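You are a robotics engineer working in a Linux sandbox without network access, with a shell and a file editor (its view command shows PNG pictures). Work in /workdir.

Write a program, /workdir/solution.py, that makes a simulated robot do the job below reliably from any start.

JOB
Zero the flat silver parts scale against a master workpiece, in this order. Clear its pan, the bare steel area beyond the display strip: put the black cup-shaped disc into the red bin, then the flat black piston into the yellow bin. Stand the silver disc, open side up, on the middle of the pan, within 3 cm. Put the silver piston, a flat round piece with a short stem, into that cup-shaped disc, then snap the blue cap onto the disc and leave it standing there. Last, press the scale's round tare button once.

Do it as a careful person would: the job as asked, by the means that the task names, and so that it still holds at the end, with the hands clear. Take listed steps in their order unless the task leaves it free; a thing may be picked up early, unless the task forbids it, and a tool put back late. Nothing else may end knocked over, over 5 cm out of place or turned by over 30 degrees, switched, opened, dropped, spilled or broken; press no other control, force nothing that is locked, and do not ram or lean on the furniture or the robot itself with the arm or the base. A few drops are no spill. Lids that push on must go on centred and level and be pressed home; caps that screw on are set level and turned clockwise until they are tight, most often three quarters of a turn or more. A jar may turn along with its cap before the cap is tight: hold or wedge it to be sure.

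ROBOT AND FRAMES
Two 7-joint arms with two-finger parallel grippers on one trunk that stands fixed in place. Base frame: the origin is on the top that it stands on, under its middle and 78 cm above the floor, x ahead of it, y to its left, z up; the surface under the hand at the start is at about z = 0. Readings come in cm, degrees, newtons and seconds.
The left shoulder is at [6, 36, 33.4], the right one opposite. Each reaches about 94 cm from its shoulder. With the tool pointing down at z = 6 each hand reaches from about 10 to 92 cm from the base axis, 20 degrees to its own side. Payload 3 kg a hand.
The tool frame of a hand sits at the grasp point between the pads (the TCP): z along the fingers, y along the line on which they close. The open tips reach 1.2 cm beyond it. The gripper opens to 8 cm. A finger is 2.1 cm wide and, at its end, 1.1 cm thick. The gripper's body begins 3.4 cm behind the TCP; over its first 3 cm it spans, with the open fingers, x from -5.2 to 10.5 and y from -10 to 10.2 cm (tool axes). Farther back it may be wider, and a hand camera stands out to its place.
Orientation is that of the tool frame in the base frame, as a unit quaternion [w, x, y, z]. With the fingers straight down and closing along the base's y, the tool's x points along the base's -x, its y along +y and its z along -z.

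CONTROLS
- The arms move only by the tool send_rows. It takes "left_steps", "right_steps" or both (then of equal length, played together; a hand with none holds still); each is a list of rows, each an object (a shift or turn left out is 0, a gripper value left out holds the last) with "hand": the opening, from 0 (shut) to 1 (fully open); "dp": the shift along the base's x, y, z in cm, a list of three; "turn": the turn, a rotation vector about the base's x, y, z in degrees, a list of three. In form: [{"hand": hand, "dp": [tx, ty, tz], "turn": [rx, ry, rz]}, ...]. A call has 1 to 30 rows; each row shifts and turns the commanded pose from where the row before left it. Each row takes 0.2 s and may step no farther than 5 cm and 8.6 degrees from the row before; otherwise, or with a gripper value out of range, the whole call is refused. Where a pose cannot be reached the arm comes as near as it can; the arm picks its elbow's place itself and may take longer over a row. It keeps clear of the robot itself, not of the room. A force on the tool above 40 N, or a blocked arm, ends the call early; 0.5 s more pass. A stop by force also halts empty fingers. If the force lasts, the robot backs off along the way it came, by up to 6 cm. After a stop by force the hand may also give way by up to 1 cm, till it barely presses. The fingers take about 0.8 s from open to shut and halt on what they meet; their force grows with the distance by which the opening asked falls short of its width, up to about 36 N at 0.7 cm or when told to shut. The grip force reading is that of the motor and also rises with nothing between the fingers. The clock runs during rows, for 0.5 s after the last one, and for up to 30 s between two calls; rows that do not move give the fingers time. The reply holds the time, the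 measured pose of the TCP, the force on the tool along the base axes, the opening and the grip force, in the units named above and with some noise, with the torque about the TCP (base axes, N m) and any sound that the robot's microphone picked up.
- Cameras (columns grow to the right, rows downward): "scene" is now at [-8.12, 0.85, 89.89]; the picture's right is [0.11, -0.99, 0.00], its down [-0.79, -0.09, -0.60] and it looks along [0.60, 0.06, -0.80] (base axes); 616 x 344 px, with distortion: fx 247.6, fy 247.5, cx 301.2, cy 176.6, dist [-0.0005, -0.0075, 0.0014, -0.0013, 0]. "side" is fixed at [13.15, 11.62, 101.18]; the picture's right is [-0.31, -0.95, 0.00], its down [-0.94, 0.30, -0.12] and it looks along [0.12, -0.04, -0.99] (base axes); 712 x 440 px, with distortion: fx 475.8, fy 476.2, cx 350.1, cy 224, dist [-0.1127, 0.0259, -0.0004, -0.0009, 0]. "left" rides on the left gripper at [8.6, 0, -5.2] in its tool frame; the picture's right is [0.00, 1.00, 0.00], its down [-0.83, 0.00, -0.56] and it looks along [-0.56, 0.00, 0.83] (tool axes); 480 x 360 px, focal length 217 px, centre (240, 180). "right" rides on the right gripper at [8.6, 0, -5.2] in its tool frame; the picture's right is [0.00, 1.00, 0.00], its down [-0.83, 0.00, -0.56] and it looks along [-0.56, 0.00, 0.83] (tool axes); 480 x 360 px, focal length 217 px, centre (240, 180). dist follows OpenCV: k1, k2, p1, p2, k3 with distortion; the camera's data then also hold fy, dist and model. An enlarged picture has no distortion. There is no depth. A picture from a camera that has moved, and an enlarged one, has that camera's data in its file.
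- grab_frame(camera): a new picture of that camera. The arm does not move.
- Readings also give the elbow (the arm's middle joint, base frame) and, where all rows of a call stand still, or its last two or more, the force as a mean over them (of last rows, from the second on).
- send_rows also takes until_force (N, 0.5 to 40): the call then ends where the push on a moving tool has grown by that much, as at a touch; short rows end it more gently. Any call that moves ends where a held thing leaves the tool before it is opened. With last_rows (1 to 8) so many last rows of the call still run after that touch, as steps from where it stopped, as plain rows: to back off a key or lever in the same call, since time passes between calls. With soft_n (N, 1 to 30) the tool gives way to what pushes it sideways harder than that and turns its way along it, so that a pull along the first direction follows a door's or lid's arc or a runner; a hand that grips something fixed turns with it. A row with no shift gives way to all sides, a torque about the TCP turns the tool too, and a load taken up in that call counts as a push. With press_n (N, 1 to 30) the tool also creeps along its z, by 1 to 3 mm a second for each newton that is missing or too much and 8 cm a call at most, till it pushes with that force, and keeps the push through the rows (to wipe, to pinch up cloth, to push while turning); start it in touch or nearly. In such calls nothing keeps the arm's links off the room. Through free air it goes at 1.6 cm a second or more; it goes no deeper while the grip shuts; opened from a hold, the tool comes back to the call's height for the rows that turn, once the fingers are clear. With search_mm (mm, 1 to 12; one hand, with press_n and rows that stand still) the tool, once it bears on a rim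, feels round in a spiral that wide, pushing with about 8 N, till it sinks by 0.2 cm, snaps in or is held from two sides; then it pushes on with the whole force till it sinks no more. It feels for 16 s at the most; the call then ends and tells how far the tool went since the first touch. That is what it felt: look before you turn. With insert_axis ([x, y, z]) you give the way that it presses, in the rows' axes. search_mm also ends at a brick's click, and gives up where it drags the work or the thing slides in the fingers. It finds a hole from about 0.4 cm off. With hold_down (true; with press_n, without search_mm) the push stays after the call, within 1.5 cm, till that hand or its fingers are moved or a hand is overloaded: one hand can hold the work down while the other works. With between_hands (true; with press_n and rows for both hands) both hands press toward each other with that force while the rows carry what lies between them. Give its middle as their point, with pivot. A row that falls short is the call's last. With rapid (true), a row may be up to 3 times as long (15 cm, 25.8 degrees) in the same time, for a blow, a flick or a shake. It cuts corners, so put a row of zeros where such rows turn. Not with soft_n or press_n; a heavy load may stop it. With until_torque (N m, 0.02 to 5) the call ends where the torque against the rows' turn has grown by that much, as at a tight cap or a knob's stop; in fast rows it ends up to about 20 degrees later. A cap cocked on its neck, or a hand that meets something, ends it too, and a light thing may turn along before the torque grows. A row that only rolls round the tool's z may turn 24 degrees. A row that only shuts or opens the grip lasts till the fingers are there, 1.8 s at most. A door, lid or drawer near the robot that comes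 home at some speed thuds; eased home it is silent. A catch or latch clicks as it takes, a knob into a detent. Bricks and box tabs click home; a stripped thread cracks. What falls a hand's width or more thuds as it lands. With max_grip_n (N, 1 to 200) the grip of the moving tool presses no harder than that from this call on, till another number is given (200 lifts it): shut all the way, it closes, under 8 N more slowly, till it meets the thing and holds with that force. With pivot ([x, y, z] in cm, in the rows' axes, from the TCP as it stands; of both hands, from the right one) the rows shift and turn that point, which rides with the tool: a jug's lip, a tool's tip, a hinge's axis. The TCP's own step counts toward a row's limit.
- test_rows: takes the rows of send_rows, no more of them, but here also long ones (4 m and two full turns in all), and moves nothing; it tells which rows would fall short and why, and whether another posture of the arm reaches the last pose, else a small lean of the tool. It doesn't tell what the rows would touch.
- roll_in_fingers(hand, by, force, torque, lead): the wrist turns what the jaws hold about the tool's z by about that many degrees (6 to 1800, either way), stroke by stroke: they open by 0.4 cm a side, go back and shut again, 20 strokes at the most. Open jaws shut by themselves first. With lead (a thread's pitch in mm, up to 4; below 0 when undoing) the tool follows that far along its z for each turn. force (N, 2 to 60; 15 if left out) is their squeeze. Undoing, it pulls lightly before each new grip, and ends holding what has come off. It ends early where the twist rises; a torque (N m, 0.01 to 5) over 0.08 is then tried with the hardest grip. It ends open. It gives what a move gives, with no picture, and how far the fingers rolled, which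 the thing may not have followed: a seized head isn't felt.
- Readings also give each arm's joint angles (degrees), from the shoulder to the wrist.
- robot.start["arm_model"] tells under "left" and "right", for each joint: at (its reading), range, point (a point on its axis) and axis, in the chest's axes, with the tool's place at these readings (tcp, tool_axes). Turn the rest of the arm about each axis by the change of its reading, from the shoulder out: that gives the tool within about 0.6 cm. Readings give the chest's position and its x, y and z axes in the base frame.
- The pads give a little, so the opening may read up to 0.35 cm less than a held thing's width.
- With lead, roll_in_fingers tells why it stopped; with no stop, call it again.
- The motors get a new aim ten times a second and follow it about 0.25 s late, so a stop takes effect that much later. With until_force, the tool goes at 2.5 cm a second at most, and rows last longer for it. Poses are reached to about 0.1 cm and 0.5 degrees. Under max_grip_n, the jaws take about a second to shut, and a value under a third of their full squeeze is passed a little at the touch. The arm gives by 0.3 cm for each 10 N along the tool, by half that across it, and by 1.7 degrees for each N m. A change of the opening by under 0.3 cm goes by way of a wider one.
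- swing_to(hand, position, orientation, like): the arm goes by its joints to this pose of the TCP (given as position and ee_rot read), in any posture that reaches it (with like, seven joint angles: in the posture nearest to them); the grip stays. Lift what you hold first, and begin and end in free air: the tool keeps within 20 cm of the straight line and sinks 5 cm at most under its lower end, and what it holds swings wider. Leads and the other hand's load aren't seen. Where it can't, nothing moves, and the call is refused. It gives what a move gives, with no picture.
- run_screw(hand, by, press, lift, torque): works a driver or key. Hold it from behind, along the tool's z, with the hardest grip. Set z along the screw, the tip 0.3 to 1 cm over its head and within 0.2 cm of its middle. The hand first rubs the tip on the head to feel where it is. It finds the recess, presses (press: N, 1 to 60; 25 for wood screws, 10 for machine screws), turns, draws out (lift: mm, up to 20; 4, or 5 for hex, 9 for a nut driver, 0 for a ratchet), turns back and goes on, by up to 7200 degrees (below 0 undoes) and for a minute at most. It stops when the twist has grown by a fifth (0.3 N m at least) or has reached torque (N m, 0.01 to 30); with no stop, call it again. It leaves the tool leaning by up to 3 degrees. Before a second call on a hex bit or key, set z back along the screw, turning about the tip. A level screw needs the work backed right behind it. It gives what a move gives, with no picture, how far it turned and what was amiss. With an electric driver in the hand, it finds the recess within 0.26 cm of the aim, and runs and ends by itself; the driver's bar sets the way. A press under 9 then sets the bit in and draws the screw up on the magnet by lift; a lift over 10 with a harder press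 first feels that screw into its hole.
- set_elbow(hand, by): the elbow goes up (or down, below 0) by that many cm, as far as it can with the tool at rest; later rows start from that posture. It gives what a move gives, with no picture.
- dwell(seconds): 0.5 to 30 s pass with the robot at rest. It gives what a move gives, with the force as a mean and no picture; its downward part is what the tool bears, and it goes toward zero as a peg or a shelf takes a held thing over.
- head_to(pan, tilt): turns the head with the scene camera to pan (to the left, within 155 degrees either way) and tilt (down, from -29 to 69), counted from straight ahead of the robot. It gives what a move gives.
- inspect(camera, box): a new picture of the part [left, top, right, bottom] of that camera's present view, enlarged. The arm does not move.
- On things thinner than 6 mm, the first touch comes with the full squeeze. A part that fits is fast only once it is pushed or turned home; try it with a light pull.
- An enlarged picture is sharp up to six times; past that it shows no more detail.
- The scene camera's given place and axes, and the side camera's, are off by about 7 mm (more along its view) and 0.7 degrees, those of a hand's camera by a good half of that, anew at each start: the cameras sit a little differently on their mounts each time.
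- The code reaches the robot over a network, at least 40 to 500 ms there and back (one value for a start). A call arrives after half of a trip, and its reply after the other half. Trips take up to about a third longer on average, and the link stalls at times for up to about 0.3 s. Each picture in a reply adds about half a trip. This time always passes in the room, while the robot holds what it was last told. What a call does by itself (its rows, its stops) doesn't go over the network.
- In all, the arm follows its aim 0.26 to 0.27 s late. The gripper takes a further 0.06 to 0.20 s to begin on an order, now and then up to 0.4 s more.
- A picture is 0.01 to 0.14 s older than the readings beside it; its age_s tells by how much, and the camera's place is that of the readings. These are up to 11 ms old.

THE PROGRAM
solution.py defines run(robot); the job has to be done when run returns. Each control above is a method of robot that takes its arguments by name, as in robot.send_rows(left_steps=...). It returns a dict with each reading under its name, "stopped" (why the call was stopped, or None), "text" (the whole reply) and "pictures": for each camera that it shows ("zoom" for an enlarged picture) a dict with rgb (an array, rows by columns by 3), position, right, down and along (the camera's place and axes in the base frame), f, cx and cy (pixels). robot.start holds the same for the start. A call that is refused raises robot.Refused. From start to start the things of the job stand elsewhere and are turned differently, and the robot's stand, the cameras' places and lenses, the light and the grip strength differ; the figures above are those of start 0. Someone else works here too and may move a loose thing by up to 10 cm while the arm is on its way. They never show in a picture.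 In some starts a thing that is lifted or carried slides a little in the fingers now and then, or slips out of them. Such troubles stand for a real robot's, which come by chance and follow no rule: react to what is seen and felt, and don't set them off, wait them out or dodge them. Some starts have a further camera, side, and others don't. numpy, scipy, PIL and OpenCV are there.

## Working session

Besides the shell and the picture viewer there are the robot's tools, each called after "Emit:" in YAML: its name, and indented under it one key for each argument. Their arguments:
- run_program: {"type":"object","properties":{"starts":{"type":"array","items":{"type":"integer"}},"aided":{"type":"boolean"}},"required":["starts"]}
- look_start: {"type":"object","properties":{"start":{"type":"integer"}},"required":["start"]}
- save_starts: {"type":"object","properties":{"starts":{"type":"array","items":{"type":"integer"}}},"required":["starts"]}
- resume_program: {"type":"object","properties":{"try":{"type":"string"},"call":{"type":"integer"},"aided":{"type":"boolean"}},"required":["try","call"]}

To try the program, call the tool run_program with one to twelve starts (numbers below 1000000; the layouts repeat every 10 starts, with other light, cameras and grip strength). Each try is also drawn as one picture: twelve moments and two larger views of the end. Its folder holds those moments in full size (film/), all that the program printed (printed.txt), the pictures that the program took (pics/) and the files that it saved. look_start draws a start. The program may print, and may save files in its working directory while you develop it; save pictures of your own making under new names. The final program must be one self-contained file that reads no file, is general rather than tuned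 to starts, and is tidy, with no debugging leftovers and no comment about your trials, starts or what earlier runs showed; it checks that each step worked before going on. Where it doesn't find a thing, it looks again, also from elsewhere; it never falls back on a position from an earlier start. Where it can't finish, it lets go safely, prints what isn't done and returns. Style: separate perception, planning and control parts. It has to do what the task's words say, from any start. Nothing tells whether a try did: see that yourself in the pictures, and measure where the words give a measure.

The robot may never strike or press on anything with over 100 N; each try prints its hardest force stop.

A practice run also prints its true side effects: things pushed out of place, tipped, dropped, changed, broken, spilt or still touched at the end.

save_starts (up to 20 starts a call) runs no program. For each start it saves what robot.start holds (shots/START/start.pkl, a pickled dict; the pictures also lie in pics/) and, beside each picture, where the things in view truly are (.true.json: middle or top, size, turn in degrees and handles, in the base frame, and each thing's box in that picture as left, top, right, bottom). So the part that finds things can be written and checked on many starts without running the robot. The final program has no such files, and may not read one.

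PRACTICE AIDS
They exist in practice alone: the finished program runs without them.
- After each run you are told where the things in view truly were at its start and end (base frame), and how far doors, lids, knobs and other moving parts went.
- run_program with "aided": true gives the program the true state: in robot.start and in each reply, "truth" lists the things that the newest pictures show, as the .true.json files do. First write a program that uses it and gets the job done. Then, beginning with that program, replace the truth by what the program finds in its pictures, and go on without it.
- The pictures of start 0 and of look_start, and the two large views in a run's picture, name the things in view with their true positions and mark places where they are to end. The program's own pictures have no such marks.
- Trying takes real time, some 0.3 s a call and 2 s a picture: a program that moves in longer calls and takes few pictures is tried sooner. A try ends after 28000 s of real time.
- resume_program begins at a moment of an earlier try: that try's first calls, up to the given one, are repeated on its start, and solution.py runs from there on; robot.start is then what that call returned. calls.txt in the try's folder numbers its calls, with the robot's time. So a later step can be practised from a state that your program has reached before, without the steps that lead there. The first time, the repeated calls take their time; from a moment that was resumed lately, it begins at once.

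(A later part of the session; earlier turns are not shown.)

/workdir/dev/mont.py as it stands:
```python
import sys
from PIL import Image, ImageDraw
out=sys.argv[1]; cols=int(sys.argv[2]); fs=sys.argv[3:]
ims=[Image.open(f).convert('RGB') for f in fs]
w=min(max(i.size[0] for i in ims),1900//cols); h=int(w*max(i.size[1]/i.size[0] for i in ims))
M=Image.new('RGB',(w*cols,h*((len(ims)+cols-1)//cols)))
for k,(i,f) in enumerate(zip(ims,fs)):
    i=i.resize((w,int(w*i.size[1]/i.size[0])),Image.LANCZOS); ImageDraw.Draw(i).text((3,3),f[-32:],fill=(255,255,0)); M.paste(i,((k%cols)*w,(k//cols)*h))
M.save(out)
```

Emit:
run_program:
  starts: [203,204,205,206,207,208,209,210,211,212,213,214]

```text
start 203: the program ran to its end; ended at 377 s after 179 calls; force stops 0; side effects: none; picture: runs/076_start203/film.png
truly, at the start (base frame, cm): disc middle [25.1, 2.6, 2.9], turned -81.0 degrees; rejects bin middle [26.4, 27.0, 2.5], turned -171.0 degrees; piston middle [23.5, 10.1, 2.6], turned 99.0 degrees; pistons bin middle [40.6, -28.5, 2.5], turned 78.0 degrees; disc middle [17.5, 17.0, 1.3], turned 0.0 degrees; parts scale pan top [20.8, 6.1, 1.8], turned -90.0 degrees; piston middle [36.9, 4.2, 0.8], turned -70.0 degrees; parts scale tare button middle [12.8, 0.9, 1.9], slid to -0.0 (shut 0.0, open 0.2); pallet plate middle [49.5, 9.8, 13.0], turned 0.0 degrees; disc middle [46.4, 16.1, 16.1], turned 0.0 degrees; emergency stop middle [39.0, 44.9, 8.1], slid to 0.0 (shut 0.0, open 0.8); conveyor stop button middle [33.2, 44.9, 6.0], slid to -0.0 (shut 0.0, open 0.4); conveyor start button middle [33.2, 48.8, 6.0], slid to -0.0 (shut 0.0, open 0.4); belt speed dial middle [34.1, 53.5, 6.4], turned to 0.0 degrees (shut -45.0, open 45.0); cap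 middle [29.5, -6.0, 0.4], turned 0.0 degrees; main switch middle [39.6, 60.3, 6.4], turned to 90.0 degrees (shut 0.0, open 90.0)
truly, at the end (base frame, cm): disc middle [26.8, 26.7, 1.4], turned -61.0 degrees; rejects bin middle [26.4, 27.0, 2.5], turned -171.0 degrees; piston middle [41.2, -28.5, 1.1], turned 50.0 degrees; pistons bin middle [40.6, -28.5, 2.5], turned 78.0 degrees; disc middle [20.9, 6.3, 3.1], turned 0.0 degrees; parts scale pan top [20.8, 6.1, 1.8], turned -90.0 degrees; piston middle [20.9, 6.3, 3.1], turned -60.0 degrees; parts scale tare button middle [12.8, 0.9, 1.9], slid to -0.0 (shut 0.0, open 0.2); pallet gate middle [37.1, 70.0, 13.5], slid to 0.0 (shut 0.0, open 2.4); destination switch middle [34.3, 60.3, 6.4], turned to -45.0 degrees (shut -45.0, open 45.0); belt speed dial middle [34.1, 53.5, 6.4], turned to 0.0 degrees (shut -45.0, open 45.0); main switch middle [39.6, 60.3, 6.4], turned to 90.0 degrees (shut 0.0, open 90.0); emergency stop middle [39.0, 44.9, 8.1], slid to 0.0 (shut 0.0, open 0.8); conveyor start button middle [33.2, 48.8, 6.0], slid to -0.0 (shut 0.0, open 0.4); conveyor stop button middle [33.2, 44.9, 6.0], slid to -0.0 (shut 0.0, open 0.4); press lever middle [33.5, 95.5, 32.0], turned to -0.0 degrees (shut 0.0, open 90.0)
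truly, parts that move: parts scale tare button slides from 0 (shut) to 2 (open) mm: -0 at the start, -0 to -0 on the way, -0 at the end; emergency stop slides from 0 (shut) to 8 (open) mm: 0 at the start, 0 to 0 on the way, 0 at the end; conveyor stop button slides from 0 (shut) to 4 (open) mm: -0 at the start, -0 to -0 on the way, -0 at the end; conveyor start button slides from 0 (shut) to 4 (open) mm: -0 at the start, -0 to -0 on the way, -0 at the end; belt speed dial turns from -45 (shut) to 45 (open) degrees: 0 at the start, 0 to 0 on the way, 0 at the end; main switch turns from 0 (shut) to 90 (open) degrees: 90 at the start, 90 to 90 on the way, 90 at the end; pallet gate slides from 0 (shut) to 24 (open) mm: 0 at the start, 0 to 0 on the way, 0 at the end; destination switch turns from -45 (shut) to 45 (open) degrees: -45 at the start, -45 to -45 on the way, -45 at the end
Done.

start 204: the program ran to its end; ended at 334 s after 194 calls; force stops 0; side effects: none; picture: runs/076_start204/film.png
truly, at the start (base frame, cm): disc middle [21.8, 0.5, 2.9], turned -160.0 degrees; rejects bin middle [32.3, 23.0, 2.5], turned -165.0 degrees; piston middle [18.1, 7.2, 2.6], turned 32.0 degrees; pistons bin middle [38.4, -29.0, 2.5], turned -23.0 degrees; disc middle [16.5, 18.2, 1.3], turned -55.0 degrees; parts scale pan top [23.3, 5.5, 1.8], turned -90.0 degrees; piston middle [35.9, 7.1, 0.8], turned -166.0 degrees; parts scale tare button middle [15.3, 0.3, 1.9], slid to -0.0 (shut 0.0, open 0.2); pallet plate middle [49.5, 4.8, 13.0], turned 0.0 degrees; disc middle [46.4, 11.1, 16.1], turned 0.0 degrees; emergency stop middle [39.0, 39.9, 8.1], slid to 0.0 (shut 0.0, open 0.8); conveyor stop button middle [33.2, 39.9, 6.0], slid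 to -0.0 (shut 0.0, open 0.4); conveyor start button middle [33.2, 43.8, 6.0], slid to -0.0 (shut 0.0, open 0.4); belt speed dial middle [34.1, 48.5, 6.4], turned to 0.0 degrees (shut -45.0, open 45.0); main switch middle [39.6, 55.3, 6.4], turned to 90.0 degrees (shut 0.0, open 90.0); destination switch middle [34.3, 55.3, 6.4], turned to -45.0 degrees (shut -45.0, open 45.0)
truly, at the end (base frame, cm): disc middle [32.3, 23.4, 1.4], turned -149.0 degrees; rejects bin middle [32.3, 23.0, 2.5], turned -165.0 degrees; piston middle [38.2, -28.9, 1.1], turned 4.0 degrees; pistons bin middle [38.4, -29.0, 2.5], turned -23.0 degrees; disc middle [23.2, 5.6, 3.1], turned -69.0 degrees; parts scale pan top [23.3, 5.5, 1.8], turned -90.0 degrees; piston middle [23.3, 5.6, 3.1], turned -159.0 degrees; parts scale tare button middle [15.3, 0.3, 1.9], slid to -0.0 (shut 0.0, open 0.2); pallet gate middle [37.1, 65.0, 13.5], slid to 0.0 (shut 0.0, open 2.4); destination switch middle [34.3, 55.3, 6.4], turned to -45.0 degrees (shut -45.0, open 45.0); main switch middle [39.6, 55.3, 6.4], turned to 90.0 degrees (shut 0.0, open 90.0); belt speed dial middle [34.1, 48.5, 6.4], turned to 0.0 degrees (shut -45.0, open 45.0); emergency stop middle [39.0, 39.9, 8.1], slid to 0.0 (shut 0.0, open 0.8); conveyor start button middle [33.2, 43.8, 6.0], slid to -0.0 (shut 0.0, open 0.4); conveyor stop button middle [33.2, 39.9, 6.0], slid to -0.0 (shut 0.0, open 0.4); press ram middle [30.0, 95.0, 19.5], slid to 0.0 (shut 0.0, open 6.6)
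truly, parts that move: parts scale tare button slides from 0 (shut) to 2 (open) mm: -0 at the start, -0 to -0 on the way, -0 at the end; emergency stop slides from 0 (shut) to 8 (open) mm: 0 at the start, 0 to 0 on the way, 0 at the end; conveyor stop button slides from 0 (shut) to 4 (open) mm: -0 at the start, -0 to -0 on the way, -0 at the end; conveyor start button slides from 0 (shut) to 4 (open) mm: -0 at the start, -0 to -0 on the way, -0 at the end; belt speed dial turns from -45 (shut) to 45 (open) degrees: 0 at the start, 0 to 0 on the way, 0 at the end; main switch turns from 0 (shut) to 90 (open) degrees: 90 at the start, 90 to 90 on the way, 90 at the end; destination switch turns from -45 (shut) to 45 (open) degrees: -45 at the start, -45 to -45 on the way, -45 at the end; pallet gate slides from 0 (shut) to 24 (open) mm: 0 at the start, 0 to 0 on the way, 0 at the end
Done.

start 205: the program ran to its end; ended at 433 s after 344 calls; force stops 0; side effects: none; picture: runs/076_start205/film.png
truly, at the start (base frame, cm): disc middle [31.8, -8.2, 2.9], turned 38.0 degrees; rejects bin middle [29.0, 24.2, 2.5], turned -152.0 degrees; piston middle [26.2, 0.4, 2.6], turned -75.0 degrees; pistons bin middle [37.3, -34.8, 2.5], turned -7.0 degrees; disc middle [13.9, 10.1, 1.3], turned 53.0 degrees; parts scale pan top [28.3, -2.8, 1.8], turned -90.0 degrees; piston middle [39.3, 8.5, 0.8], turned 19.0 degrees; parts scale tare button middle [20.3, -8.0, 1.9], slid to -0.0 (shut 0.0, open 0.2); disc middle [51.4, 11.1, 16.1], turned 0.0 degrees; pallet plate middle [54.5, 4.8, 13.0], turned 0.0 degrees; cap middle [37.0, -14.9, 0.4], turned 0.0 degrees; emergency stop middle [44.0, 39.9, 8.1], slid to 0.0 (shut 0.0, open 0.8); conveyor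 stop button middle [38.2, 39.9, 6.0], slid to -0.0 (shut 0.0, open 0.4)
truly, at the end (base frame, cm): disc middle [29.0, 24.4, 1.4], turned 85.0 degrees; rejects bin middle [29.0, 24.2, 2.5], turned -152.0 degrees; piston middle [40.6, -35.9, 1.1], turned -135.0 degrees; pistons bin middle [37.3, -34.8, 2.5], turned -7.0 degrees; disc middle [28.2, -3.2, 3.1], turned 92.0 degrees; parts scale pan top [28.3, -2.8, 1.8], turned -90.0 degrees; piston middle [28.2, -3.2, 3.1], turned 20.0 degrees; parts scale tare button middle [20.3, -8.0, 1.9], slid to -0.0 (shut 0.0, open 0.2); pallet gate middle [42.1, 65.0, 13.5], slid to 0.0 (shut 0.0, open 2.4); press lever middle [38.5, 90.5, 32.0], turned to -0.0 degrees (shut 0.0, open 90.0); destination switch middle [39.3, 55.3, 6.4], turned to -45.0 degrees (shut -45.0, open 45.0); belt speed dial middle [39.1, 48.5, 6.4], turned to 0.0 degrees (shut -45.0, open 45.0); main switch middle [44.6, 55.3, 6.4], turned to 90.0 degrees (shut 0.0, open 90.0); conveyor start button middle [38.2, 43.8, 6.0], slid to -0.0 (shut 0.0, open 0.4); emergency stop middle [44.0, 39.9, 8.1], slid to 0.0 (shut 0.0, open 0.8); conveyor stop button middle [38.2, 39.9, 6.0], slid to -0.0 (shut 0.0, open 0.4)
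truly, parts that move: parts scale tare button slides from 0 (shut) to 2 (open) mm: -0 at the start, -0 to -0 on the way, -0 at the end; emergency stop slides from 0 (shut) to 8 (open) mm: 0 at the start, 0 to 0 on the way, 0 at the end; conveyor stop button slides from 0 (shut) to 4 (open) mm: -0 at the start, -0 to -0 on the way, -0 at the end; pallet gate slides from 0 (shut) to 24 (open) mm: 0 at the start, 0 to 0 on the way, 0 at the end; press lever turns from 0 (shut) to 90 (open) degrees: -0 at the start, -0 to -0 on the way, -0 at the end; destination switch turns from -45 (shut) to 45 (open) degrees: -45 at the start, -45 to -45 on the way, -45 at the end; belt speed dial turns from -45 (shut) to 45 (open) degrees: 0 at the start, 0 to 0 on the way, 0 at the end; main switch turns from 0 (shut) to 90 (open) degrees: 90 at the start, 90 to 90 on the way, 90 at the end
Setback: the silver disc was not where it had been seen.
Done.

start 206: the program ran to its end; ended at 293 s after 180 calls; force stops 0; side effects: none; picture: runs/076_start206/film.png
truly, at the start (base frame, cm): disc middle [26.9, 1.2, 2.9], turned -35.0 degrees; rejects bin middle [38.2, 29.2, 2.5], turned -23.0 degrees; piston middle [35.4, 6.0, 2.6], turned 106.0 degrees; pistons bin middle [41.5, -18.4, 2.5], turned 107.0 degrees; disc middle [19.7, 17.7, 1.3], turned -88.0 degrees; parts scale pan top [31.8, 6.1, 1.8], turned -90.0 degrees; piston middle [40.5, 10.0, 0.8], turned 0.0 degrees; parts scale tare button middle [23.8, 0.9, 1.9], slid to -0.0 (shut 0.0, open 0.2); pallet plate middle [49.5, 9.8, 13.0], turned 0.0 degrees; emergency stop middle [39.0, 44.9, 8.1], slid to 0.0 (shut 0.0, open 0.8); disc middle [46.4, 16.1, 16.1], turned 0.0 degrees; conveyor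 stop button middle [33.2, 44.9, 6.0], slid to -0.0 (shut 0.0, open 0.4); conveyor start button middle [33.2, 48.8, 6.0], slid to -0.0 (shut 0.0, open 0.4); belt speed dial middle [34.1, 53.5, 6.4], turned to 0.0 degrees (shut -45.0, open 45.0); main switch middle [39.6, 60.3, 6.4], turned to 90.0 degrees (shut 0.0, open 90.0); cap middle [40.5, -6.0, 0.4], turned 0.0 degrees
truly, at the end (base frame, cm): disc middle [36.0, 29.6, 1.4], turned -5.0 degrees; rejects bin middle [38.2, 29.1, 2.5], turned -23.0 degrees; piston middle [40.9, -18.8, 1.1], turned 107.0 degrees; pistons bin middle [41.5, -18.4, 2.5], turned 107.0 degrees; disc middle [31.7, 6.3, 3.1], turned -131.0 degrees; parts scale pan top [31.7, 6.1, 1.8], turned -89.0 degrees; piston middle [31.7, 6.3, 3.1], turned 9.0 degrees; parts scale tare button middle [23.7, 0.9, 1.9], slid to -0.0 (shut 0.0, open 0.2); pallet gate middle [37.1, 70.0, 13.5], slid to 0.0 (shut 0.0, open 2.4); destination switch middle [34.3, 60.3, 6.4], turned to -45.0 degrees (shut -45.0, open 45.0); belt speed dial middle [34.1, 53.5, 6.4], turned to 0.0 degrees (shut -45.0, open 45.0); main switch middle [39.6, 60.3, 6.4], turned to 90.0 degrees (shut 0.0, open 90.0); emergency stop middle [39.0, 44.9, 8.1], slid to 0.0 (shut 0.0, open 0.8); conveyor start button middle [33.2, 48.8, 6.0], slid to -0.0 (shut 0.0, open 0.4); conveyor stop button middle [33.2, 44.9, 6.0], slid to -0.0 (shut 0.0, open 0.4); press lever middle [33.5, 95.5, 32.0], turned to -0.0 degrees (shut 0.0, open 90.0)
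truly, parts that move: parts scale tare button slides from 0 (shut) to 2 (open) mm: -0 at the start, -0 to -0 on the way, -0 at the end; emergency stop slides from 0 (shut) to 8 (open) mm: 0 at the start, 0 to 0 on the way, 0 at the end; conveyor stop button slides from 0 (shut) to 4 (open) mm: -0 at the start, -0 to -0 on the way, -0 at the end; conveyor start button slides from 0 (shut) to 4 (open) mm: -0 at the start, -0 to -0 on the way, -0 at the end; belt speed dial turns from -45 (shut) to 45 (open) degrees: 0 at the start, 0 to 0 on the way, 0 at the end; main switch turns from 0 (shut) to 90 (open) degrees: 90 at the start, 90 to 90 on the way, 90 at the end; pallet gate slides from 0 (shut) to 24 (open) mm: 0 at the start, 0 to 0 on the way, 0 at the end; destination switch turns from -45 (shut) to 45 (open) degrees: -45 at the start, -45 to -45 on the way, -45 at the end
Done.

start 207: the program ran to its end; ended at 293 s after 180 calls; force stops 0; side effects: none; picture: runs/076_start207/film.png
truly, at the start (base frame, cm): disc middle [40.8, 1.3, 2.9], turned -11.0 degrees; rejects bin middle [38.3, 28.0, 2.5], turned 21.0 degrees; piston middle [37.0, 6.8, 2.6], turned -168.0 degrees; pistons bin middle [47.9, -24.4, 2.5], turned 166.0 degrees; disc middle [34.9, 14.4, 1.3], turned 76.0 degrees; parts scale pan top [36.7, 1.1, 1.8], turned -90.0 degrees; piston middle [47.3, 9.6, 0.8], turned 2.0 degrees; parts scale tare button middle [28.7, -4.1, 1.9], slid to -0.0 (shut 0.0, open 0.2); emergency stop middle [49.0, 39.9, 8.1], slid to 0.0 (shut 0.0, open 0.8); pallet plate middle [59.5, 4.8, 13.0], turned 0.0 degrees; disc middle [56.4, 11.1, 16.1], turned 0.0 degrees; conveyor stop button middle [43.2, 39.9, 6.0], slid to -0.0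 (shut 0.0, open 0.4); cap middle [45.4, -11.0, 0.4], turned 0.0 degrees; conveyor start button middle [43.2, 43.8, 6.0], slid to -0.0 (shut 0.0, open 0.4); belt speed dial middle [44.1, 48.5, 6.4], turned to 0.0 degrees (shut -45.0, open 45.0); main switch middle [49.6, 55.3, 6.4], turned to 90.0 degrees (shut 0.0, open 90.0)
truly, at the end (base frame, cm): disc middle [38.4, 28.0, 1.4], turned -1.0 degrees; rejects bin middle [38.2, 28.0, 2.5], turned 21.0 degrees; piston middle [48.2, -23.7, 1.1], turned -170.0 degrees; pistons bin middle [47.9, -24.4, 2.5], turned 166.0 degrees; disc middle [36.9, 1.4, 3.1], turned 72.0 degrees; parts scale pan top [36.7, 1.1, 1.8], turned -90.0 degrees; piston middle [36.9, 1.4, 3.1], turned 1.0 degrees; parts scale tare button middle [28.7, -4.1, 1.9], slid to -0.0 (shut 0.0, open 0.2); pallet gate middle [47.1, 65.0, 13.5], slid to 0.0 (shut 0.0, open 2.4); press lever middle [43.5, 90.5, 32.0], turned to -0.0 degrees (shut 0.0, open 90.0); destination switch middle [44.3, 55.3, 6.4], turned to -45.0 degrees (shut -45.0, open 45.0); belt speed dial middle [44.1, 48.5, 6.4], turned to 0.0 degrees (shut -45.0, open 45.0); main switch middle [49.6, 55.3, 6.4], turned to 90.0 degrees (shut 0.0, open 90.0); conveyor start button middle [43.2, 43.8, 6.0], slid to -0.0 (shut 0.0, open 0.4); emergency stop middle [49.0, 39.9, 8.1], slid to 0.0 (shut 0.0, open 0.8); conveyor stop button middle [43.2, 39.9, 6.0], slid to -0.0 (shut 0.0, open 0.4)
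truly, parts that move: parts scale tare button slides from 0 (shut) to 2 (open) mm: -0 at the start, -0 to -0 on the way, -0 at the end; emergency stop slides from 0 (shut) to 8 (open) mm: 0 at the start, 0 to 0 on the way, 0 at the end; conveyor stop button slides from 0 (shut) to 4 (open) mm: -0 at the start, -0 to -0 on the way, -0 at the end; conveyor start button slides from 0 (shut) to 4 (open) mm: -0 at the start, -0 to -0 on the way, -0 at the end; belt speed dial turns from -45 (shut) to 45 (open) degrees: 0 at the start, 0 to 0 on the way, 0 at the end; main switch turns from 0 (shut) to 90 (open) degrees: 90 at the start, 90 to 90 on the way, 90 at the end; pallet gate slides from 0 (shut) to 24 (open) mm: 0 at the start, 0 to 0 on the way, 0 at the end; destination switch turns from -45 (shut) to 45 (open) degrees: -45 at the start, -45 to -45 on the way, -45 at the end
Done.

start 208: the program ran to its end; ended at 386 s after 214 calls; force stops 0; side effects: none; picture: runs/076_start208/film.png
truly, at the start (base frame, cm): disc middle [22.1, -13.1, 2.9], turned 97.0 degrees; rejects bin middle [23.7, 18.7, 2.5], turned -157.0 degrees; piston middle [23.3, -4.4, 2.6], turned 0.0 degrees; pistons bin middle [27.2, -35.9, 2.5], turned -140.0 degrees; disc middle [14.9, 6.4, 1.3], turned 97.0 degrees; parts scale pan top [23.3, -7.9, 1.8], turned -90.0 degrees; piston middle [39.8, 0.6, 0.8], turned 28.0 degrees; parts scale tare button middle [15.3, -13.1, 1.9], slid to -0.0 (shut 0.0, open 0.2); disc middle [46.4, 11.1, 16.1], turned 0.0 degrees; pallet plate middle [49.5, 4.8, 13.0], turned 0.0 degrees; cap middle [32.0, -20.0, 0.4], turned 0.0 degrees; emergency stop middle [39.0, 39.9, 8.1], slid to 0.0 (shut 0.0, open 0.8)
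truly, at the end (base frame, cm): disc middle [24.1, 18.7, 1.4], turned 136.0 degrees; rejects bin middle [23.7, 18.7, 2.5], turned -157.0 degrees; piston middle [29.1, -34.5, 1.1], turned 20.0 degrees; pistons bin middle [27.2, -35.9, 2.5], turned -140.0 degrees; disc middle [23.5, -8.0, 3.1], turned 89.0 degrees; parts scale pan top [23.3, -7.9, 1.8], turned -90.0 degrees; piston middle [23.5, -8.0, 3.1], turned 29.0 degrees; parts scale tare button middle [15.3, -13.1, 1.9], slid to -0.0 (shut 0.0, open 0.2); pallet gate middle [37.1, 65.0, 13.5], slid to 0.0 (shut 0.0, open 2.4); press lever middle [33.5, 90.5, 32.0], turned to -0.0 degrees (shut 0.0, open 90.0); destination switch middle [34.3, 55.3, 6.4], turned to -45.0 degrees (shut -45.0, open 45.0); main switch middle [39.6, 55.3, 6.4], turned to 90.0 degrees (shut 0.0, open 90.0); belt speed dial middle [34.1, 48.5, 6.4], turned to 0.0 degrees (shut -45.0, open 45.0); emergency stop middle [39.0, 39.9, 8.1], slid to 0.0 (shut 0.0, open 0.8); conveyor start button middle [33.2, 43.8, 6.0], slid to -0.0 (shut 0.0, open 0.4); conveyor stop button middle [33.2, 39.9, 6.0], slid to -0.0 (shut 0.0, open 0.4)
truly, parts that move: parts scale tare button slides from 0 (shut) to 2 (open) mm: -0 at the start, -0 to -0 on the way, -0 at the end; emergency stop slides from 0 (shut) to 8 (open) mm: 0 at the start, 0 to 0 on the way, 0 at the end; pallet gate slides from 0 (shut) to 24 (open) mm: 0 at the start, 0 to 0 on the way, 0 at the end; press lever turns from 0 (shut) to 90 (open) degrees: -0 at the start, -0 to -0 on the way, -0 at the end; destination switch turns from -45 (shut) to 45 (open) degrees: -45 at the start, -45 to -45 on the way, -45 at the end; main switch turns from 0 (shut) to 90 (open) degrees: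 90 at the start, 90 to 90 on the way, 90 at the end; belt speed dial turns from -45 (shut) to 45 (open) degrees: 0 at the start, 0 to 0 on the way, 0 at the end; conveyor start button slides from 0 (shut) to 4 (open) mm: -0 at the start, -0 to -0 on the way, -0 at the end
Done.

start 209: the program ran to its end; ended at 445 s after 255 calls; force stops 0; side effects: none; picture: runs/076_start209/film.png
truly, at the start (base frame, cm): disc middle [30.7, -10.6, 2.9], turned 72.0 degrees; rejects bin middle [32.4, 23.5, 2.5], turned 101.0 degrees; piston middle [29.7, -3.0, 2.6], turned 47.0 degrees; pistons bin middle [37.8, -38.9, 2.5], turned -180.0 degrees; disc middle [29.2, 9.7, 1.3], turned -141.0 degrees; parts scale pan top [28.3, -7.9, 1.8], turned -90.0 degrees; piston middle [44.6, 0.3, 0.8], turned -21.0 degrees; parts scale tare button middle [20.3, -13.1, 1.9], slid to -0.0 (shut 0.0, open 0.2); disc middle [51.4, 6.1, 16.1], turned 0.0 degrees; pallet plate middle [54.5, -0.2, 13.0], turned 0.0 degrees; emergency stop middle [44.0, 34.9, 8.1], slid to 0.0 (shut 0.0, open 0.8); conveyor stop button middle [38.2, 34.9, 6.0], slid to -0.0 (shut 0.0, open 0.4); conveyor start button middle [38.2, 38.8, 6.0], slid to -0.0 (shut 0.0, open 0.4); cap middle [37.0, -19.9, 0.4], turned 0.0 degrees; belt speed dial middle [39.1, 43.5, 6.4], turned to 0.0 degrees (shut -45.0, open 45.0)
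truly, at the end (base frame, cm): disc middle [33.1, 22.9, 1.4], turned 62.0 degrees; rejects bin middle [32.4, 23.5, 2.5], turned 101.0 degrees; piston middle [41.9, -38.7, 1.1], turned -20.0 degrees; pistons bin middle [37.8, -38.9, 2.5], turned -180.0 degrees; disc middle [28.6, -7.7, 3.1], turned -139.0 degrees; parts scale pan top [28.3, -7.9, 1.8], turned -90.0 degrees; piston middle [28.6, -7.7, 3.1], turned -68.0 degrees; parts scale tare button middle [20.3, -13.1, 1.9], slid to -0.0 (shut 0.0, open 0.2); pallet gate middle [42.1, 60.0, 13.5], slid to 0.0 (shut 0.0, open 2.4); destination switch middle [39.3, 50.3, 6.4], turned to -45.0 degrees (shut -45.0, open 45.0); main switch middle [44.6, 50.3, 6.4], turned to 90.0 degrees (shut 0.0, open 90.0); belt speed dial middle [39.1, 43.5, 6.4], turned to 0.0 degrees (shut -45.0, open 45.0); conveyor start button middle [38.2, 38.8, 6.0], slid to -0.0 (shut 0.0, open 0.4); emergency stop middle [44.0, 34.9, 8.1], slid to 0.0 (shut 0.0, open 0.8); measure button middle [28.6, 71.0, 2.7], slid to -0.0 (shut 0.0, open 0.4); conveyor stop button middle [38.2, 34.9, 6.0], slid to -0.0 (shut 0.0, open 0.4)
truly, parts that move: parts scale tare button slides from 0 (shut) to 2 (open) mm: -0 at the start, -0 to -0 on the way, -0 at the end; emergency stop slides from 0 (shut) to 8 (open) mm: 0 at the start, 0 to 0 on the way, 0 at the end; conveyor stop button slides from 0 (shut) to 4 (open) mm: -0 at the start, -0 to -0 on the way, -0 at the end; conveyor start button slides from 0 (shut) to 4 (open) mm: -0 at the start, -0 to -0 on the way, -0 at the end; belt speed dial turns from -45 (shut) to 45 (open) degrees: 0 at the start, 0 to 0 on the way, 0 at the end; pallet gate slides from 0 (shut) to 24 (open) mm: 0 at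 the start, 0 to 0 on the way, 0 at the end; destination switch turns from -45 (shut) to 45 (open) degrees: -45 at the start, -45 to -45 on the way, -45 at the end; main switch turns from 0 (shut) to 90 (open) degrees: 90 at the start, 90 to 90 on the way, 90 at the end
Setback: the silver piston slipped out of the fingers.
Done.

start 210: the program ran to its end; ended at 294 s after 183 calls; force stops 0; side effects: none; picture: runs/076_start210/film.png
truly, at the start (base frame, cm): disc middle [30.8, 6.7, 2.9], turned -151.0 degrees; rejects bin middle [39.5, 31.0, 2.5], turned -84.0 degrees; piston middle [36.3, 13.3, 2.6], turned -117.0 degrees; pistons bin middle [49.5, -13.6, 2.5], turned 88.0 degrees; disc middle [25.3, 22.3, 1.3], turned 169.0 degrees; parts scale pan top [33.3, 10.2, 1.8], turned -90.0 degrees; piston middle [48.0, 10.4, 0.8], turned -123.0 degrees; parts scale tare button middle [25.3, 5.0, 1.9], slid to -0.0 (shut 0.0, open 0.2); pallet plate middle [59.5, 9.8, 13.0], turned 0.0 degrees; emergency stop middle [49.0, 44.9, 8.1], slid to 0.0 (shut 0.0, open 0.8); disc middle [56.4, 16.1, 16.1], turned 0.0 degrees; conveyor stop button middle [43.2, 44.9, 6.0], slid to -0.0 (shut 0.0, open 0.4); conveyor start button middle [43.2, 48.8, 6.0], slid to -0.0 (shut 0.0, open 0.4); belt speed dial middle [44.1, 53.5, 6.4], turned to 0.0 degrees (shut -45.0, open 45.0); main switch middle [49.6, 60.3, 6.4], turned to 90.0 degrees (shut 0.0, open 90.0); destination switch middle [44.3, 60.3, 6.4], turned to -45.0 degrees (shut -45.0, open 45.0)
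truly, at the end (base frame, cm): disc middle [39.0, 31.1, 1.4], turned 179.0 degrees; rejects bin middle [39.5, 31.0, 2.5], turned -84.0 degrees; piston middle [49.1, -13.3, 1.1], turned -146.0 degrees; pistons bin middle [49.5, -13.6, 2.5], turned 88.0 degrees; disc middle [33.6, 10.2, 3.1], turned 179.0 degrees; parts scale pan top [33.3, 10.2, 1.8], turned -90.0 degrees; piston middle [33.6, 10.2, 3.1], turned -121.0 degrees; parts scale tare button middle [25.3, 5.0, 1.9], slid to -0.0 (shut 0.0, open 0.2); pallet gate middle [47.1, 70.0, 13.5], slid to 0.0 (shut 0.0, open 2.4); belt speed dial middle [44.1, 53.5, 6.4], turned to 0.0 degrees (shut -45.0, open 45.0); destination switch middle [44.3, 60.3, 6.4], turned to -45.0 degrees (shut -45.0, open 45.0); conveyor start button middle [43.2, 48.8, 6.0], slid to -0.0 (shut 0.0, open 0.4); main switch middle [49.6, 60.3, 6.4], turned to 90.0 degrees (shut 0.0, open 90.0); emergency stop middle [49.0, 44.9, 8.1], slid to 0.0 (shut 0.0, open 0.8); conveyor stop button middle [43.2, 44.9, 6.0], slid to -0.0 (shut 0.0, open 0.4); disc tray middle [26.5, 60.0, 0.8], turned 0.0 degrees
truly, parts that move: parts scale tare button slides from 0 (shut) to 2 (open) mm: -0 at the start, -0 to -0 on the way, -0 at the end; emergency stop slides from 0 (shut) to 8 (open) mm: 0 at the start, 0 to 0 on the way, 0 at the end; conveyor stop button slides from 0 (shut) to 4 (open) mm: -0 at the start, -0 to -0 on the way, -0 at the end; conveyor start button slides from 0 (shut) to 4 (open) mm: -0 at the start, -0 to -0 on the way, -0 at the end; belt speed dial turns from -45 (shut) to 45 (open) degrees: 0 at the start, 0 to 0 on the way, 0 at the end; main switch turns from 0 (shut) to 90 (open) degrees: 90 at the start, 90 to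 90 on the way, 90 at the end; destination switch turns from -45 (shut) to 45 (open) degrees: -45 at the start, -45 to -45 on the way, -45 at the end; pallet gate slides from 0 (shut) to 24 (open) mm: 0 at the start, 0 to 0 on the way, 0 at the end
Done.

start 211: the program ran to its end; ended at 384 s after 213 calls; force stops 0; side effects: none; picture: runs/076_start211/film.png
truly, at the start (base frame, cm): disc middle [26.0, -6.3, 2.9], turned 133.0 degrees; rejects bin middle [30.3, 30.7, 2.5], turned 11.0 degrees; piston middle [30.8, 4.4, 2.6], turned 67.0 degrees; pistons bin middle [35.9, -24.0, 2.5], turned -4.0 degrees; disc middle [24.5, 16.5, 1.3], turned -167.0 degrees; parts scale pan top [28.3, -0.5, 1.8], turned -90.0 degrees; piston middle [39.4, 4.1, 0.8], turned -43.0 degrees; parts scale tare button middle [20.3, -5.7, 1.9], slid to -0.0 (shut 0.0, open 0.2); disc middle [51.4, 16.1, 16.1], turned 0.0 degrees; pallet plate middle [54.5, 9.8, 13.0], turned 0.0 degrees; emergency stop middle [44.0, 44.9, 8.1], slid to 0.0 (shut 0.0, open 0.8); conveyor stop button middle [38.2, 44.9, 6.0], slid to -0.0 (shut 0.0, open 0.4); conveyor start button middle [38.2, 48.8, 6.0], slid to -0.0 (shut 0.0, open 0.4); cap middle [37.0, -12.5, 0.4], turned 0.0 degrees; belt speed dial middle [39.1, 53.5, 6.4], turned to 0.0 degrees (shut -45.0, open 45.0); main switch middle [44.6, 60.3, 6.4], turned to 90.0 degrees (shut 0.0, open 90.0)
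truly, at the end (base frame, cm): disc middle [29.7, 30.3, 1.4], turned 162.0 degrees; rejects bin middle [30.3, 30.7, 2.5], turned 12.0 degrees; piston middle [35.2, -24.6, 1.1], turned 46.0 degrees; pistons bin middle [35.9, -24.0, 2.5], turned -4.0 degrees; disc middle [28.3, -0.4, 3.1], turned -163.0 degrees; parts scale pan top [28.3, -0.5, 1.8], turned -90.0 degrees; piston middle [28.3, -0.5, 3.1], turned -43.0 degrees; parts scale tare button middle [20.3, -5.7, 1.9], slid to -0.0 (shut 0.0, open 0.2); pallet gate middle [42.1, 70.0, 13.5], slid to 0.0 (shut 0.0, open 2.4); destination switch middle [39.3, 60.3, 6.4], turned to -45.0 degrees (shut -45.0, open 45.0); belt speed dial middle [39.1, 53.5, 6.4], turned to 0.0 degrees (shut -45.0, open 45.0); conveyor start button middle [38.2, 48.8, 6.0], slid to -0.0 (shut 0.0, open 0.4); main switch middle [44.6, 60.3, 6.4], turned to 90.0 degrees (shut 0.0, open 90.0); emergency stop middle [44.0, 44.9, 8.1], slid to 0.0 (shut 0.0, open 0.8); conveyor stop button middle [38.2, 44.9, 6.0], slid to -0.0 (shut 0.0, open 0.4); press lever middle [38.5, 95.5, 32.0], turned to -0.0 degrees (shut 0.0, open 90.0)
truly, parts that move: parts scale tare button slides from 0 (shut) to 2 (open) mm: -0 at the start, -0 to -0 on the way, -0 at the end; emergency stop slides from 0 (shut) to 8 (open) mm: 0 at the start, 0 to 0 on the way, 0 at the end; conveyor stop button slides from 0 (shut) to 4 (open) mm: -0 at the start, -0 to -0 on the way, -0 at the end; conveyor start button slides from 0 (shut) to 4 (open) mm: -0 at the start, -0 to -0 on the way, -0 at the end; belt speed dial turns from -45 (shut) to 45 (open) degrees: 0 at the start, 0 to 0 on the way, 0 at the end; main switch turns from 0 (shut) to 90 (open) degrees: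 90 at the start, 90 to 90 on the way, 90 at the end; pallet gate slides from 0 (shut) to 24 (open) mm: 0 at the start, 0 to 0 on the way, 0 at the end; destination switch turns from -45 (shut) to 45 (open) degrees: -45 at the start, -45 to -45 on the way, -45 at the end
Done.

start 212: the program ran to its end; ended at 348 s after 205 calls; force stops 0; side effects: none; picture: runs/076_start212/film.png
truly, at the start (base frame, cm): disc middle [26.4, -9.1, 2.9], turned 82.0 degrees; rejects bin middle [28.5, 18.9, 2.5], turned -75.0 degrees; piston middle [24.3, -2.6, 2.6], turned -93.0 degrees; pistons bin middle [39.5, -29.2, 2.5], turned 172.0 degrees; disc middle [15.5, 9.5, 1.3], turned 166.0 degrees; parts scale pan top [23.3, -4.8, 1.8], turned -90.0 degrees; piston middle [35.5, -1.4, 0.8], turned -10.0 degrees; parts scale tare button middle [15.3, -10.0, 1.9], slid to -0.0 (shut 0.0, open 0.2); disc middle [46.4, 11.1, 16.1], turned 0.0 degrees; pallet plate middle [49.5, 4.8, 13.0], turned 0.0 degrees; emergency stop middle [39.0, 39.9, 8.1], slid to 0.0 (shut 0.0, open 0.8); conveyor stop button middle [33.2, 39.9, 6.0], slid to -0.0 (shut 0.0, open 0.4); conveyor start button middle [33.2, 43.8, 6.0], slid to -0.0 (shut 0.0, open 0.4); belt speed dial middle [34.1, 48.5, 6.4], turned to 0.0 degrees (shut -45.0, open 45.0); cap middle [32.0, -16.8, 0.4], turned 0.0 degrees; main switch middle [39.6, 55.3, 6.4], turned to 90.0 degrees (shut 0.0, open 90.0)
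truly, at the end (base frame, cm): disc middle [28.5, 18.6, 1.4], turned 52.0 degrees; rejects bin middle [28.5, 18.9, 2.5], turned -75.0 degrees; piston middle [42.1, -29.4, 1.1], turned -103.0 degrees; pistons bin middle [39.5, -29.2, 2.5], turned 172.0 degrees; disc middle [23.1, -4.7, 3.1], turned 160.0 degrees; parts scale pan top [23.3, -4.8, 1.8], turned -90.0 degrees; piston middle [23.1, -4.7, 3.1], turned 40.0 degrees; parts scale tare button middle [15.3, -10.0, 1.9], slid to -0.0 (shut 0.0, open 0.2); pallet gate middle [37.1, 65.0, 13.5], slid to 0.0 (shut 0.0, open 2.4); press lever middle [33.5, 90.5, 32.0], turned to -0.0 degrees (shut 0.0, open 90.0); destination switch middle [34.3, 55.3, 6.4], turned to -45.0 degrees (shut -45.0, open 45.0); main switch middle [39.6, 55.3, 6.4], turned to 90.0 degrees (shut 0.0, open 90.0); belt speed dial middle [34.1, 48.5, 6.4], turned to 0.0 degrees (shut -45.0, open 45.0); emergency stop middle [39.0, 39.9, 8.1], slid to 0.0 (shut 0.0, open 0.8); conveyor start button middle [33.2, 43.8, 6.0], slid to -0.0 (shut 0.0, open 0.4); conveyor stop button middle [33.2, 39.9, 6.0], slid to -0.0 (shut 0.0, open 0.4)
truly, parts that move: parts scale tare button slides from 0 (shut) to 2 (open) mm: -0 at the start, -0 to -0 on the way, -0 at the end; emergency stop slides from 0 (shut) to 8 (open) mm: 0 at the start, 0 to 0 on the way, 0 at the end; conveyor stop button slides from 0 (shut) to 4 (open) mm: -0 at the start, -0 to -0 on the way, -0 at the end; conveyor start button slides from 0 (shut) to 4 (open) mm: -0 at the start, -0 to -0 on the way, -0 at the end; belt speed dial turns from -45 (shut) to 45 (open) degrees: 0 at the start, 0 to 0 on the way, 0 at the end; main switch turns from 0 (shut) to 90 (open) degrees: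 90 at the start, 90 to 90 on the way, 90 at the end; pallet gate slides from 0 (shut) to 24 (open) mm: 0 at the start, 0 to 0 on the way, 0 at the end; destination switch turns from -45 (shut) to 45 (open) degrees: -45 at the start, -45 to -45 on the way, -45 at the end
Done.

start 213: the program ran to its end; ended at 325 s after 180 calls; force stops 0; side effects: none; picture: runs/076_start213/film.png
truly, at the start (base frame, cm): disc middle [25.1, 2.6, 2.9], turned -81.0 degrees; rejects bin middle [26.4, 27.0, 2.5], turned -171.0 degrees; piston middle [23.5, 10.1, 2.6], turned 99.0 degrees; pistons bin middle [40.6, -28.5, 2.5], turned 78.0 degrees; disc middle [17.5, 17.0, 1.3], turned 0.0 degrees; parts scale pan top [20.8, 6.1, 1.8], turned -90.0 degrees; piston middle [36.9, 4.2, 0.8], turned -70.0 degrees; parts scale tare button middle [12.8, 0.9, 1.9], slid to -0.0 (shut 0.0, open 0.2); pallet plate middle [49.5, 9.8, 13.0], turned 0.0 degrees; disc middle [46.4, 16.1, 16.1], turned 0.0 degrees; emergency stop middle [39.0, 44.9, 8.1], slid to 0.0 (shut 0.0, open 0.8); conveyor stop button middle [33.2, 44.9, 6.0], slid to -0.0 (shut 0.0, open 0.4); conveyor start button middle [33.2, 48.8, 6.0], slid to -0.0 (shut 0.0, open 0.4); belt speed dial middle [34.1, 53.5, 6.4], turned to 0.0 degrees (shut -45.0, open 45.0); main switch middle [39.6, 60.3, 6.4], turned to 90.0 degrees (shut 0.0, open 90.0); destination switch middle [34.3, 60.3, 6.4], turned to -45.0 degrees (shut -45.0, open 45.0)
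truly, at the end (base frame, cm): disc middle [26.0, 27.2, 1.4], turned -41.0 degrees; rejects bin middle [26.4, 27.0, 2.5], turned -171.0 degrees; piston middle [41.0, -26.7, 1.1], turned 50.0 degrees; pistons bin middle [40.6, -28.5, 2.5], turned 77.0 degrees; disc middle [21.2, 6.4, 3.1], turned 1.0 degrees; parts scale pan top [20.8, 6.1, 1.8], turned -90.0 degrees; piston middle [21.2, 6.4, 3.1], turned -59.0 degrees; parts scale tare button middle [12.8, 0.9, 1.9], slid to -0.0 (shut 0.0, open 0.2); pallet gate middle [37.1, 70.0, 13.5], slid to 0.0 (shut 0.0, open 2.4); belt speed dial middle [34.1, 53.5, 6.4], turned to 0.0 degrees (shut -45.0, open 45.0); destination switch middle [34.3, 60.3, 6.4], turned to -45.0 degrees (shut -45.0, open 45.0); main switch middle [39.6, 60.3, 6.4], turned to 90.0 degrees (shut 0.0, open 90.0); emergency stop middle [39.0, 44.9, 8.1], slid to 0.0 (shut 0.0, open 0.8); conveyor start button middle [33.2, 48.8, 6.0], slid to -0.0 (shut 0.0, open 0.4); conveyor stop button middle [33.2, 44.9, 6.0], slid to -0.0 (shut 0.0, open 0.4)
truly, parts that move: parts scale tare button slides from 0 (shut) to 2 (open) mm: -0 at the start, -0 to -0 on the way, -0 at the end; emergency stop slides from 0 (shut) to 8 (open) mm: 0 at the start, 0 to 0 on the way, 0 at the end; conveyor stop button slides from 0 (shut) to 4 (open) mm: -0 at the start, -0 to -0 on the way, -0 at the end; conveyor start button slides from 0 (shut) to 4 (open) mm: -0 at the start, -0 to -0 on the way, -0 at the end; belt speed dial turns from -45 (shut) to 45 (open) degrees: 0 at the start, 0 to 0 on the way, 0 at the end; main switch turns from 0 (shut) to 90 (open) degrees: 90 at the start, 90 to 90 on the way, 90 at the end; destination switch turns from -45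 (shut) to 45 (open) degrees: -45 at the start, -45 to -45 on the way, -45 at the end; pallet gate slides from 0 (shut) to 24 (open) mm: 0 at the start, 0 to 0 on the way, 0 at the end
Done.

start 214: the program ran to its end; ended at 376 s after 187 calls; force stops 0; side effects: none; picture: runs/076_start214/film.png
truly, at the start (base frame, cm): disc middle [21.8, 0.5, 2.9], turned -160.0 degrees; rejects bin middle [32.3, 23.0, 2.5], turned -165.0 degrees; piston middle [18.1, 7.2, 2.6], turned 32.0 degrees; pistons bin middle [38.4, -29.0, 2.5], turned -23.0 degrees; disc middle [16.5, 18.2, 1.3], turned -55.0 degrees; parts scale pan top [23.3, 5.5, 1.8], turned -90.0 degrees; piston middle [35.9, 7.1, 0.8], turned -166.0 degrees; parts scale tare button middle [15.3, 0.3, 1.9], slid to -0.0 (shut 0.0, open 0.2); pallet plate middle [49.5, 4.8, 13.0], turned 0.0 degrees; disc middle [46.4, 11.1, 16.1], turned 0.0 degrees; emergency stop middle [39.0, 39.9, 8.1], slid to 0.0 (shut 0.0, open 0.8); conveyor stop button middle [33.2, 39.9, 6.0], slid to -0.0 (shut 0.0, open 0.4); conveyor start button middle [33.2, 43.8, 6.0], slid to -0.0 (shut 0.0, open 0.4); belt speed dial middle [34.1, 48.5, 6.4], turned to 0.0 degrees (shut -45.0, open 45.0); main switch middle [39.6, 55.3, 6.4], turned to 90.0 degrees (shut 0.0, open 90.0); destination switch middle [34.3, 55.3, 6.4], turned to -45.0 degrees (shut -45.0, open 45.0)
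truly, at the end (base frame, cm): disc middle [32.4, 22.5, 1.4], turned -150.0 degrees; rejects bin middle [32.3, 23.0, 2.5], turned -165.0 degrees; piston middle [38.4, -28.0, 1.1], turned 9.0 degrees; pistons bin middle [38.4, -29.0, 2.5], turned -23.0 degrees; disc middle [23.4, 6.1, 3.1], turned -52.0 degrees; parts scale pan top [23.3, 5.5, 1.8], turned -90.0 degrees; piston middle [23.4, 6.0, 3.1], turned -136.0 degrees; parts scale tare button middle [15.3, 0.3, 1.9], slid to -0.0 (shut 0.0, open 0.2); pallet gate middle [37.1, 65.0, 13.5], slid to 0.0 (shut 0.0, open 2.4); destination switch middle [34.3, 55.3, 6.4], turned to -45.0 degrees (shut -45.0, open 45.0); main switch middle [39.6, 55.3, 6.4], turned to 90.0 degrees (shut 0.0, open 90.0); belt speed dial middle [34.1, 48.5, 6.4], turned to 0.0 degrees (shut -45.0, open 45.0); emergency stop middle [39.0, 39.9, 8.1], slid to 0.0 (shut 0.0, open 0.8); conveyor start button middle [33.2, 43.8, 6.0], slid to -0.0 (shut 0.0, open 0.4); conveyor stop button middle [33.2, 39.9, 6.0], slid to -0.0 (shut 0.0, open 0.4); press ram middle [30.0, 95.0, 19.5], slid to 0.0 (shut 0.0, open 6.6)
truly, parts that move: parts scale tare button slides from 0 (shut) to 2 (open) mm: -0 at the start, -0 to -0 on the way, -0 at the end; emergency stop slides from 0 (shut) to 8 (open) mm: 0 at the start, 0 to 0 on the way, 0 at the end; conveyor stop button slides from 0 (shut) to 4 (open) mm: -0 at the start, -0 to -0 on the way, -0 at the end; conveyor start button slides from 0 (shut) to 4 (open) mm: -0 at the start, -0 to -0 on the way, -0 at the end; belt speed dial turns from -45 (shut) to 45 (open) degrees: 0 at the start, 0 to 0 on the way, 0 at the end; main switch turns from 0 (shut) to 90 (open) degrees: 90 at the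 start, 90 to 90 on the way, 90 at the end; destination switch turns from -45 (shut) to 45 (open) degrees: -45 at the start, -45 to -45 on the way, -45 at the end; pallet gate slides from 0 (shut) to 24 (open) mm: 0 at the start, 0 to 0 on the way, 0 at the end
Done.
```

```bash
cd /workdir && cp solution.py dev/final_076.py && rm -rf dev/src_076 && cp -r src dev/src_076 && ls runs/076_start203/film runs/076_start203/pics | tail -40; tail -25 runs/076_start203/calls.txt | cut -c1-220
```

```text
130_right.json
130_right.png
135_right.json
135_right.png
136_zoom.json
136_zoom.png
138_zoom.json
138_zoom.png
145_zoom.json
145_zoom.png
154_zoom.json
154_zoom.png
155_right.json
155_right.png
156_zoom.json
156_zoom.png
161_right.json
161_right.png
162_zoom.json
162_zoom.png
164_zoom.json
164_zoom.png
170_zoom.json
170_zoom.png
178_zoom.json
178_zoom.png
190_zoom.json
190_zoom.png
191_right.json
191_right.png
195_zoom.json
195_zoom.png
205_zoom.json
205_zoom.png
206_right.json
206_right.png
210_right.json
210_right.png
211_zoom.json
211_zoom.png
155 322.3 s test_rows
156 325.3 s send_rows
157 325.8 s inspect
158 326.6 s grab_frame
159 328.7 s send_rows
160 329.2 s test_rows
161 336.0 s send_rows
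162 336.4 s inspect
163 339.8 s send_rows
164 342.1 s send_rows
165 343.7 s send_rows
166 348.7 s send_rows
167 350.7 s send_rows
168 352.7 s send_rows
169 353.1 s test_rows
170 357.3 s send_rows
171 357.7 s inspect
172 358.6 s grab_frame
173 359.5 s test_rows
174 363.7 s send_rows
175 364.2 s grab_frame
176 364.9 s inspect
177 365.6 s test_rows
178 372.9 s send_rows
179 376.8 s send_rows
```

```bash
cd /workdir && A=""; B=""; for s in $(seq 203 214); do d=runs/076_start$s/pics; z=($(ls $d/*_zoom.png | tail -2)); A="$A ${z[0]}"; B="$B ${z[1]}"; done; python dev/mont.py pics/end076_asm.png 4 $A; python dev/mont.py pics/end076_disp.png 4 $B; ls runs/076_start203/film; cat runs/076_start209/printed.txt runs/076_start205/printed.txt
```

```text
00_0s.png
01_20s.png
02_50s.png
03_69s.png
04_87s.png
05_105s.png
06_146s.png
07_180s.png
08_211s.png
09_253s.png
10_322s.png
11_377s.png
Setback: the silver piston slipped out of the fingers.
Done.
Setback: the silver disc was not where it had been seen.
Done.
```

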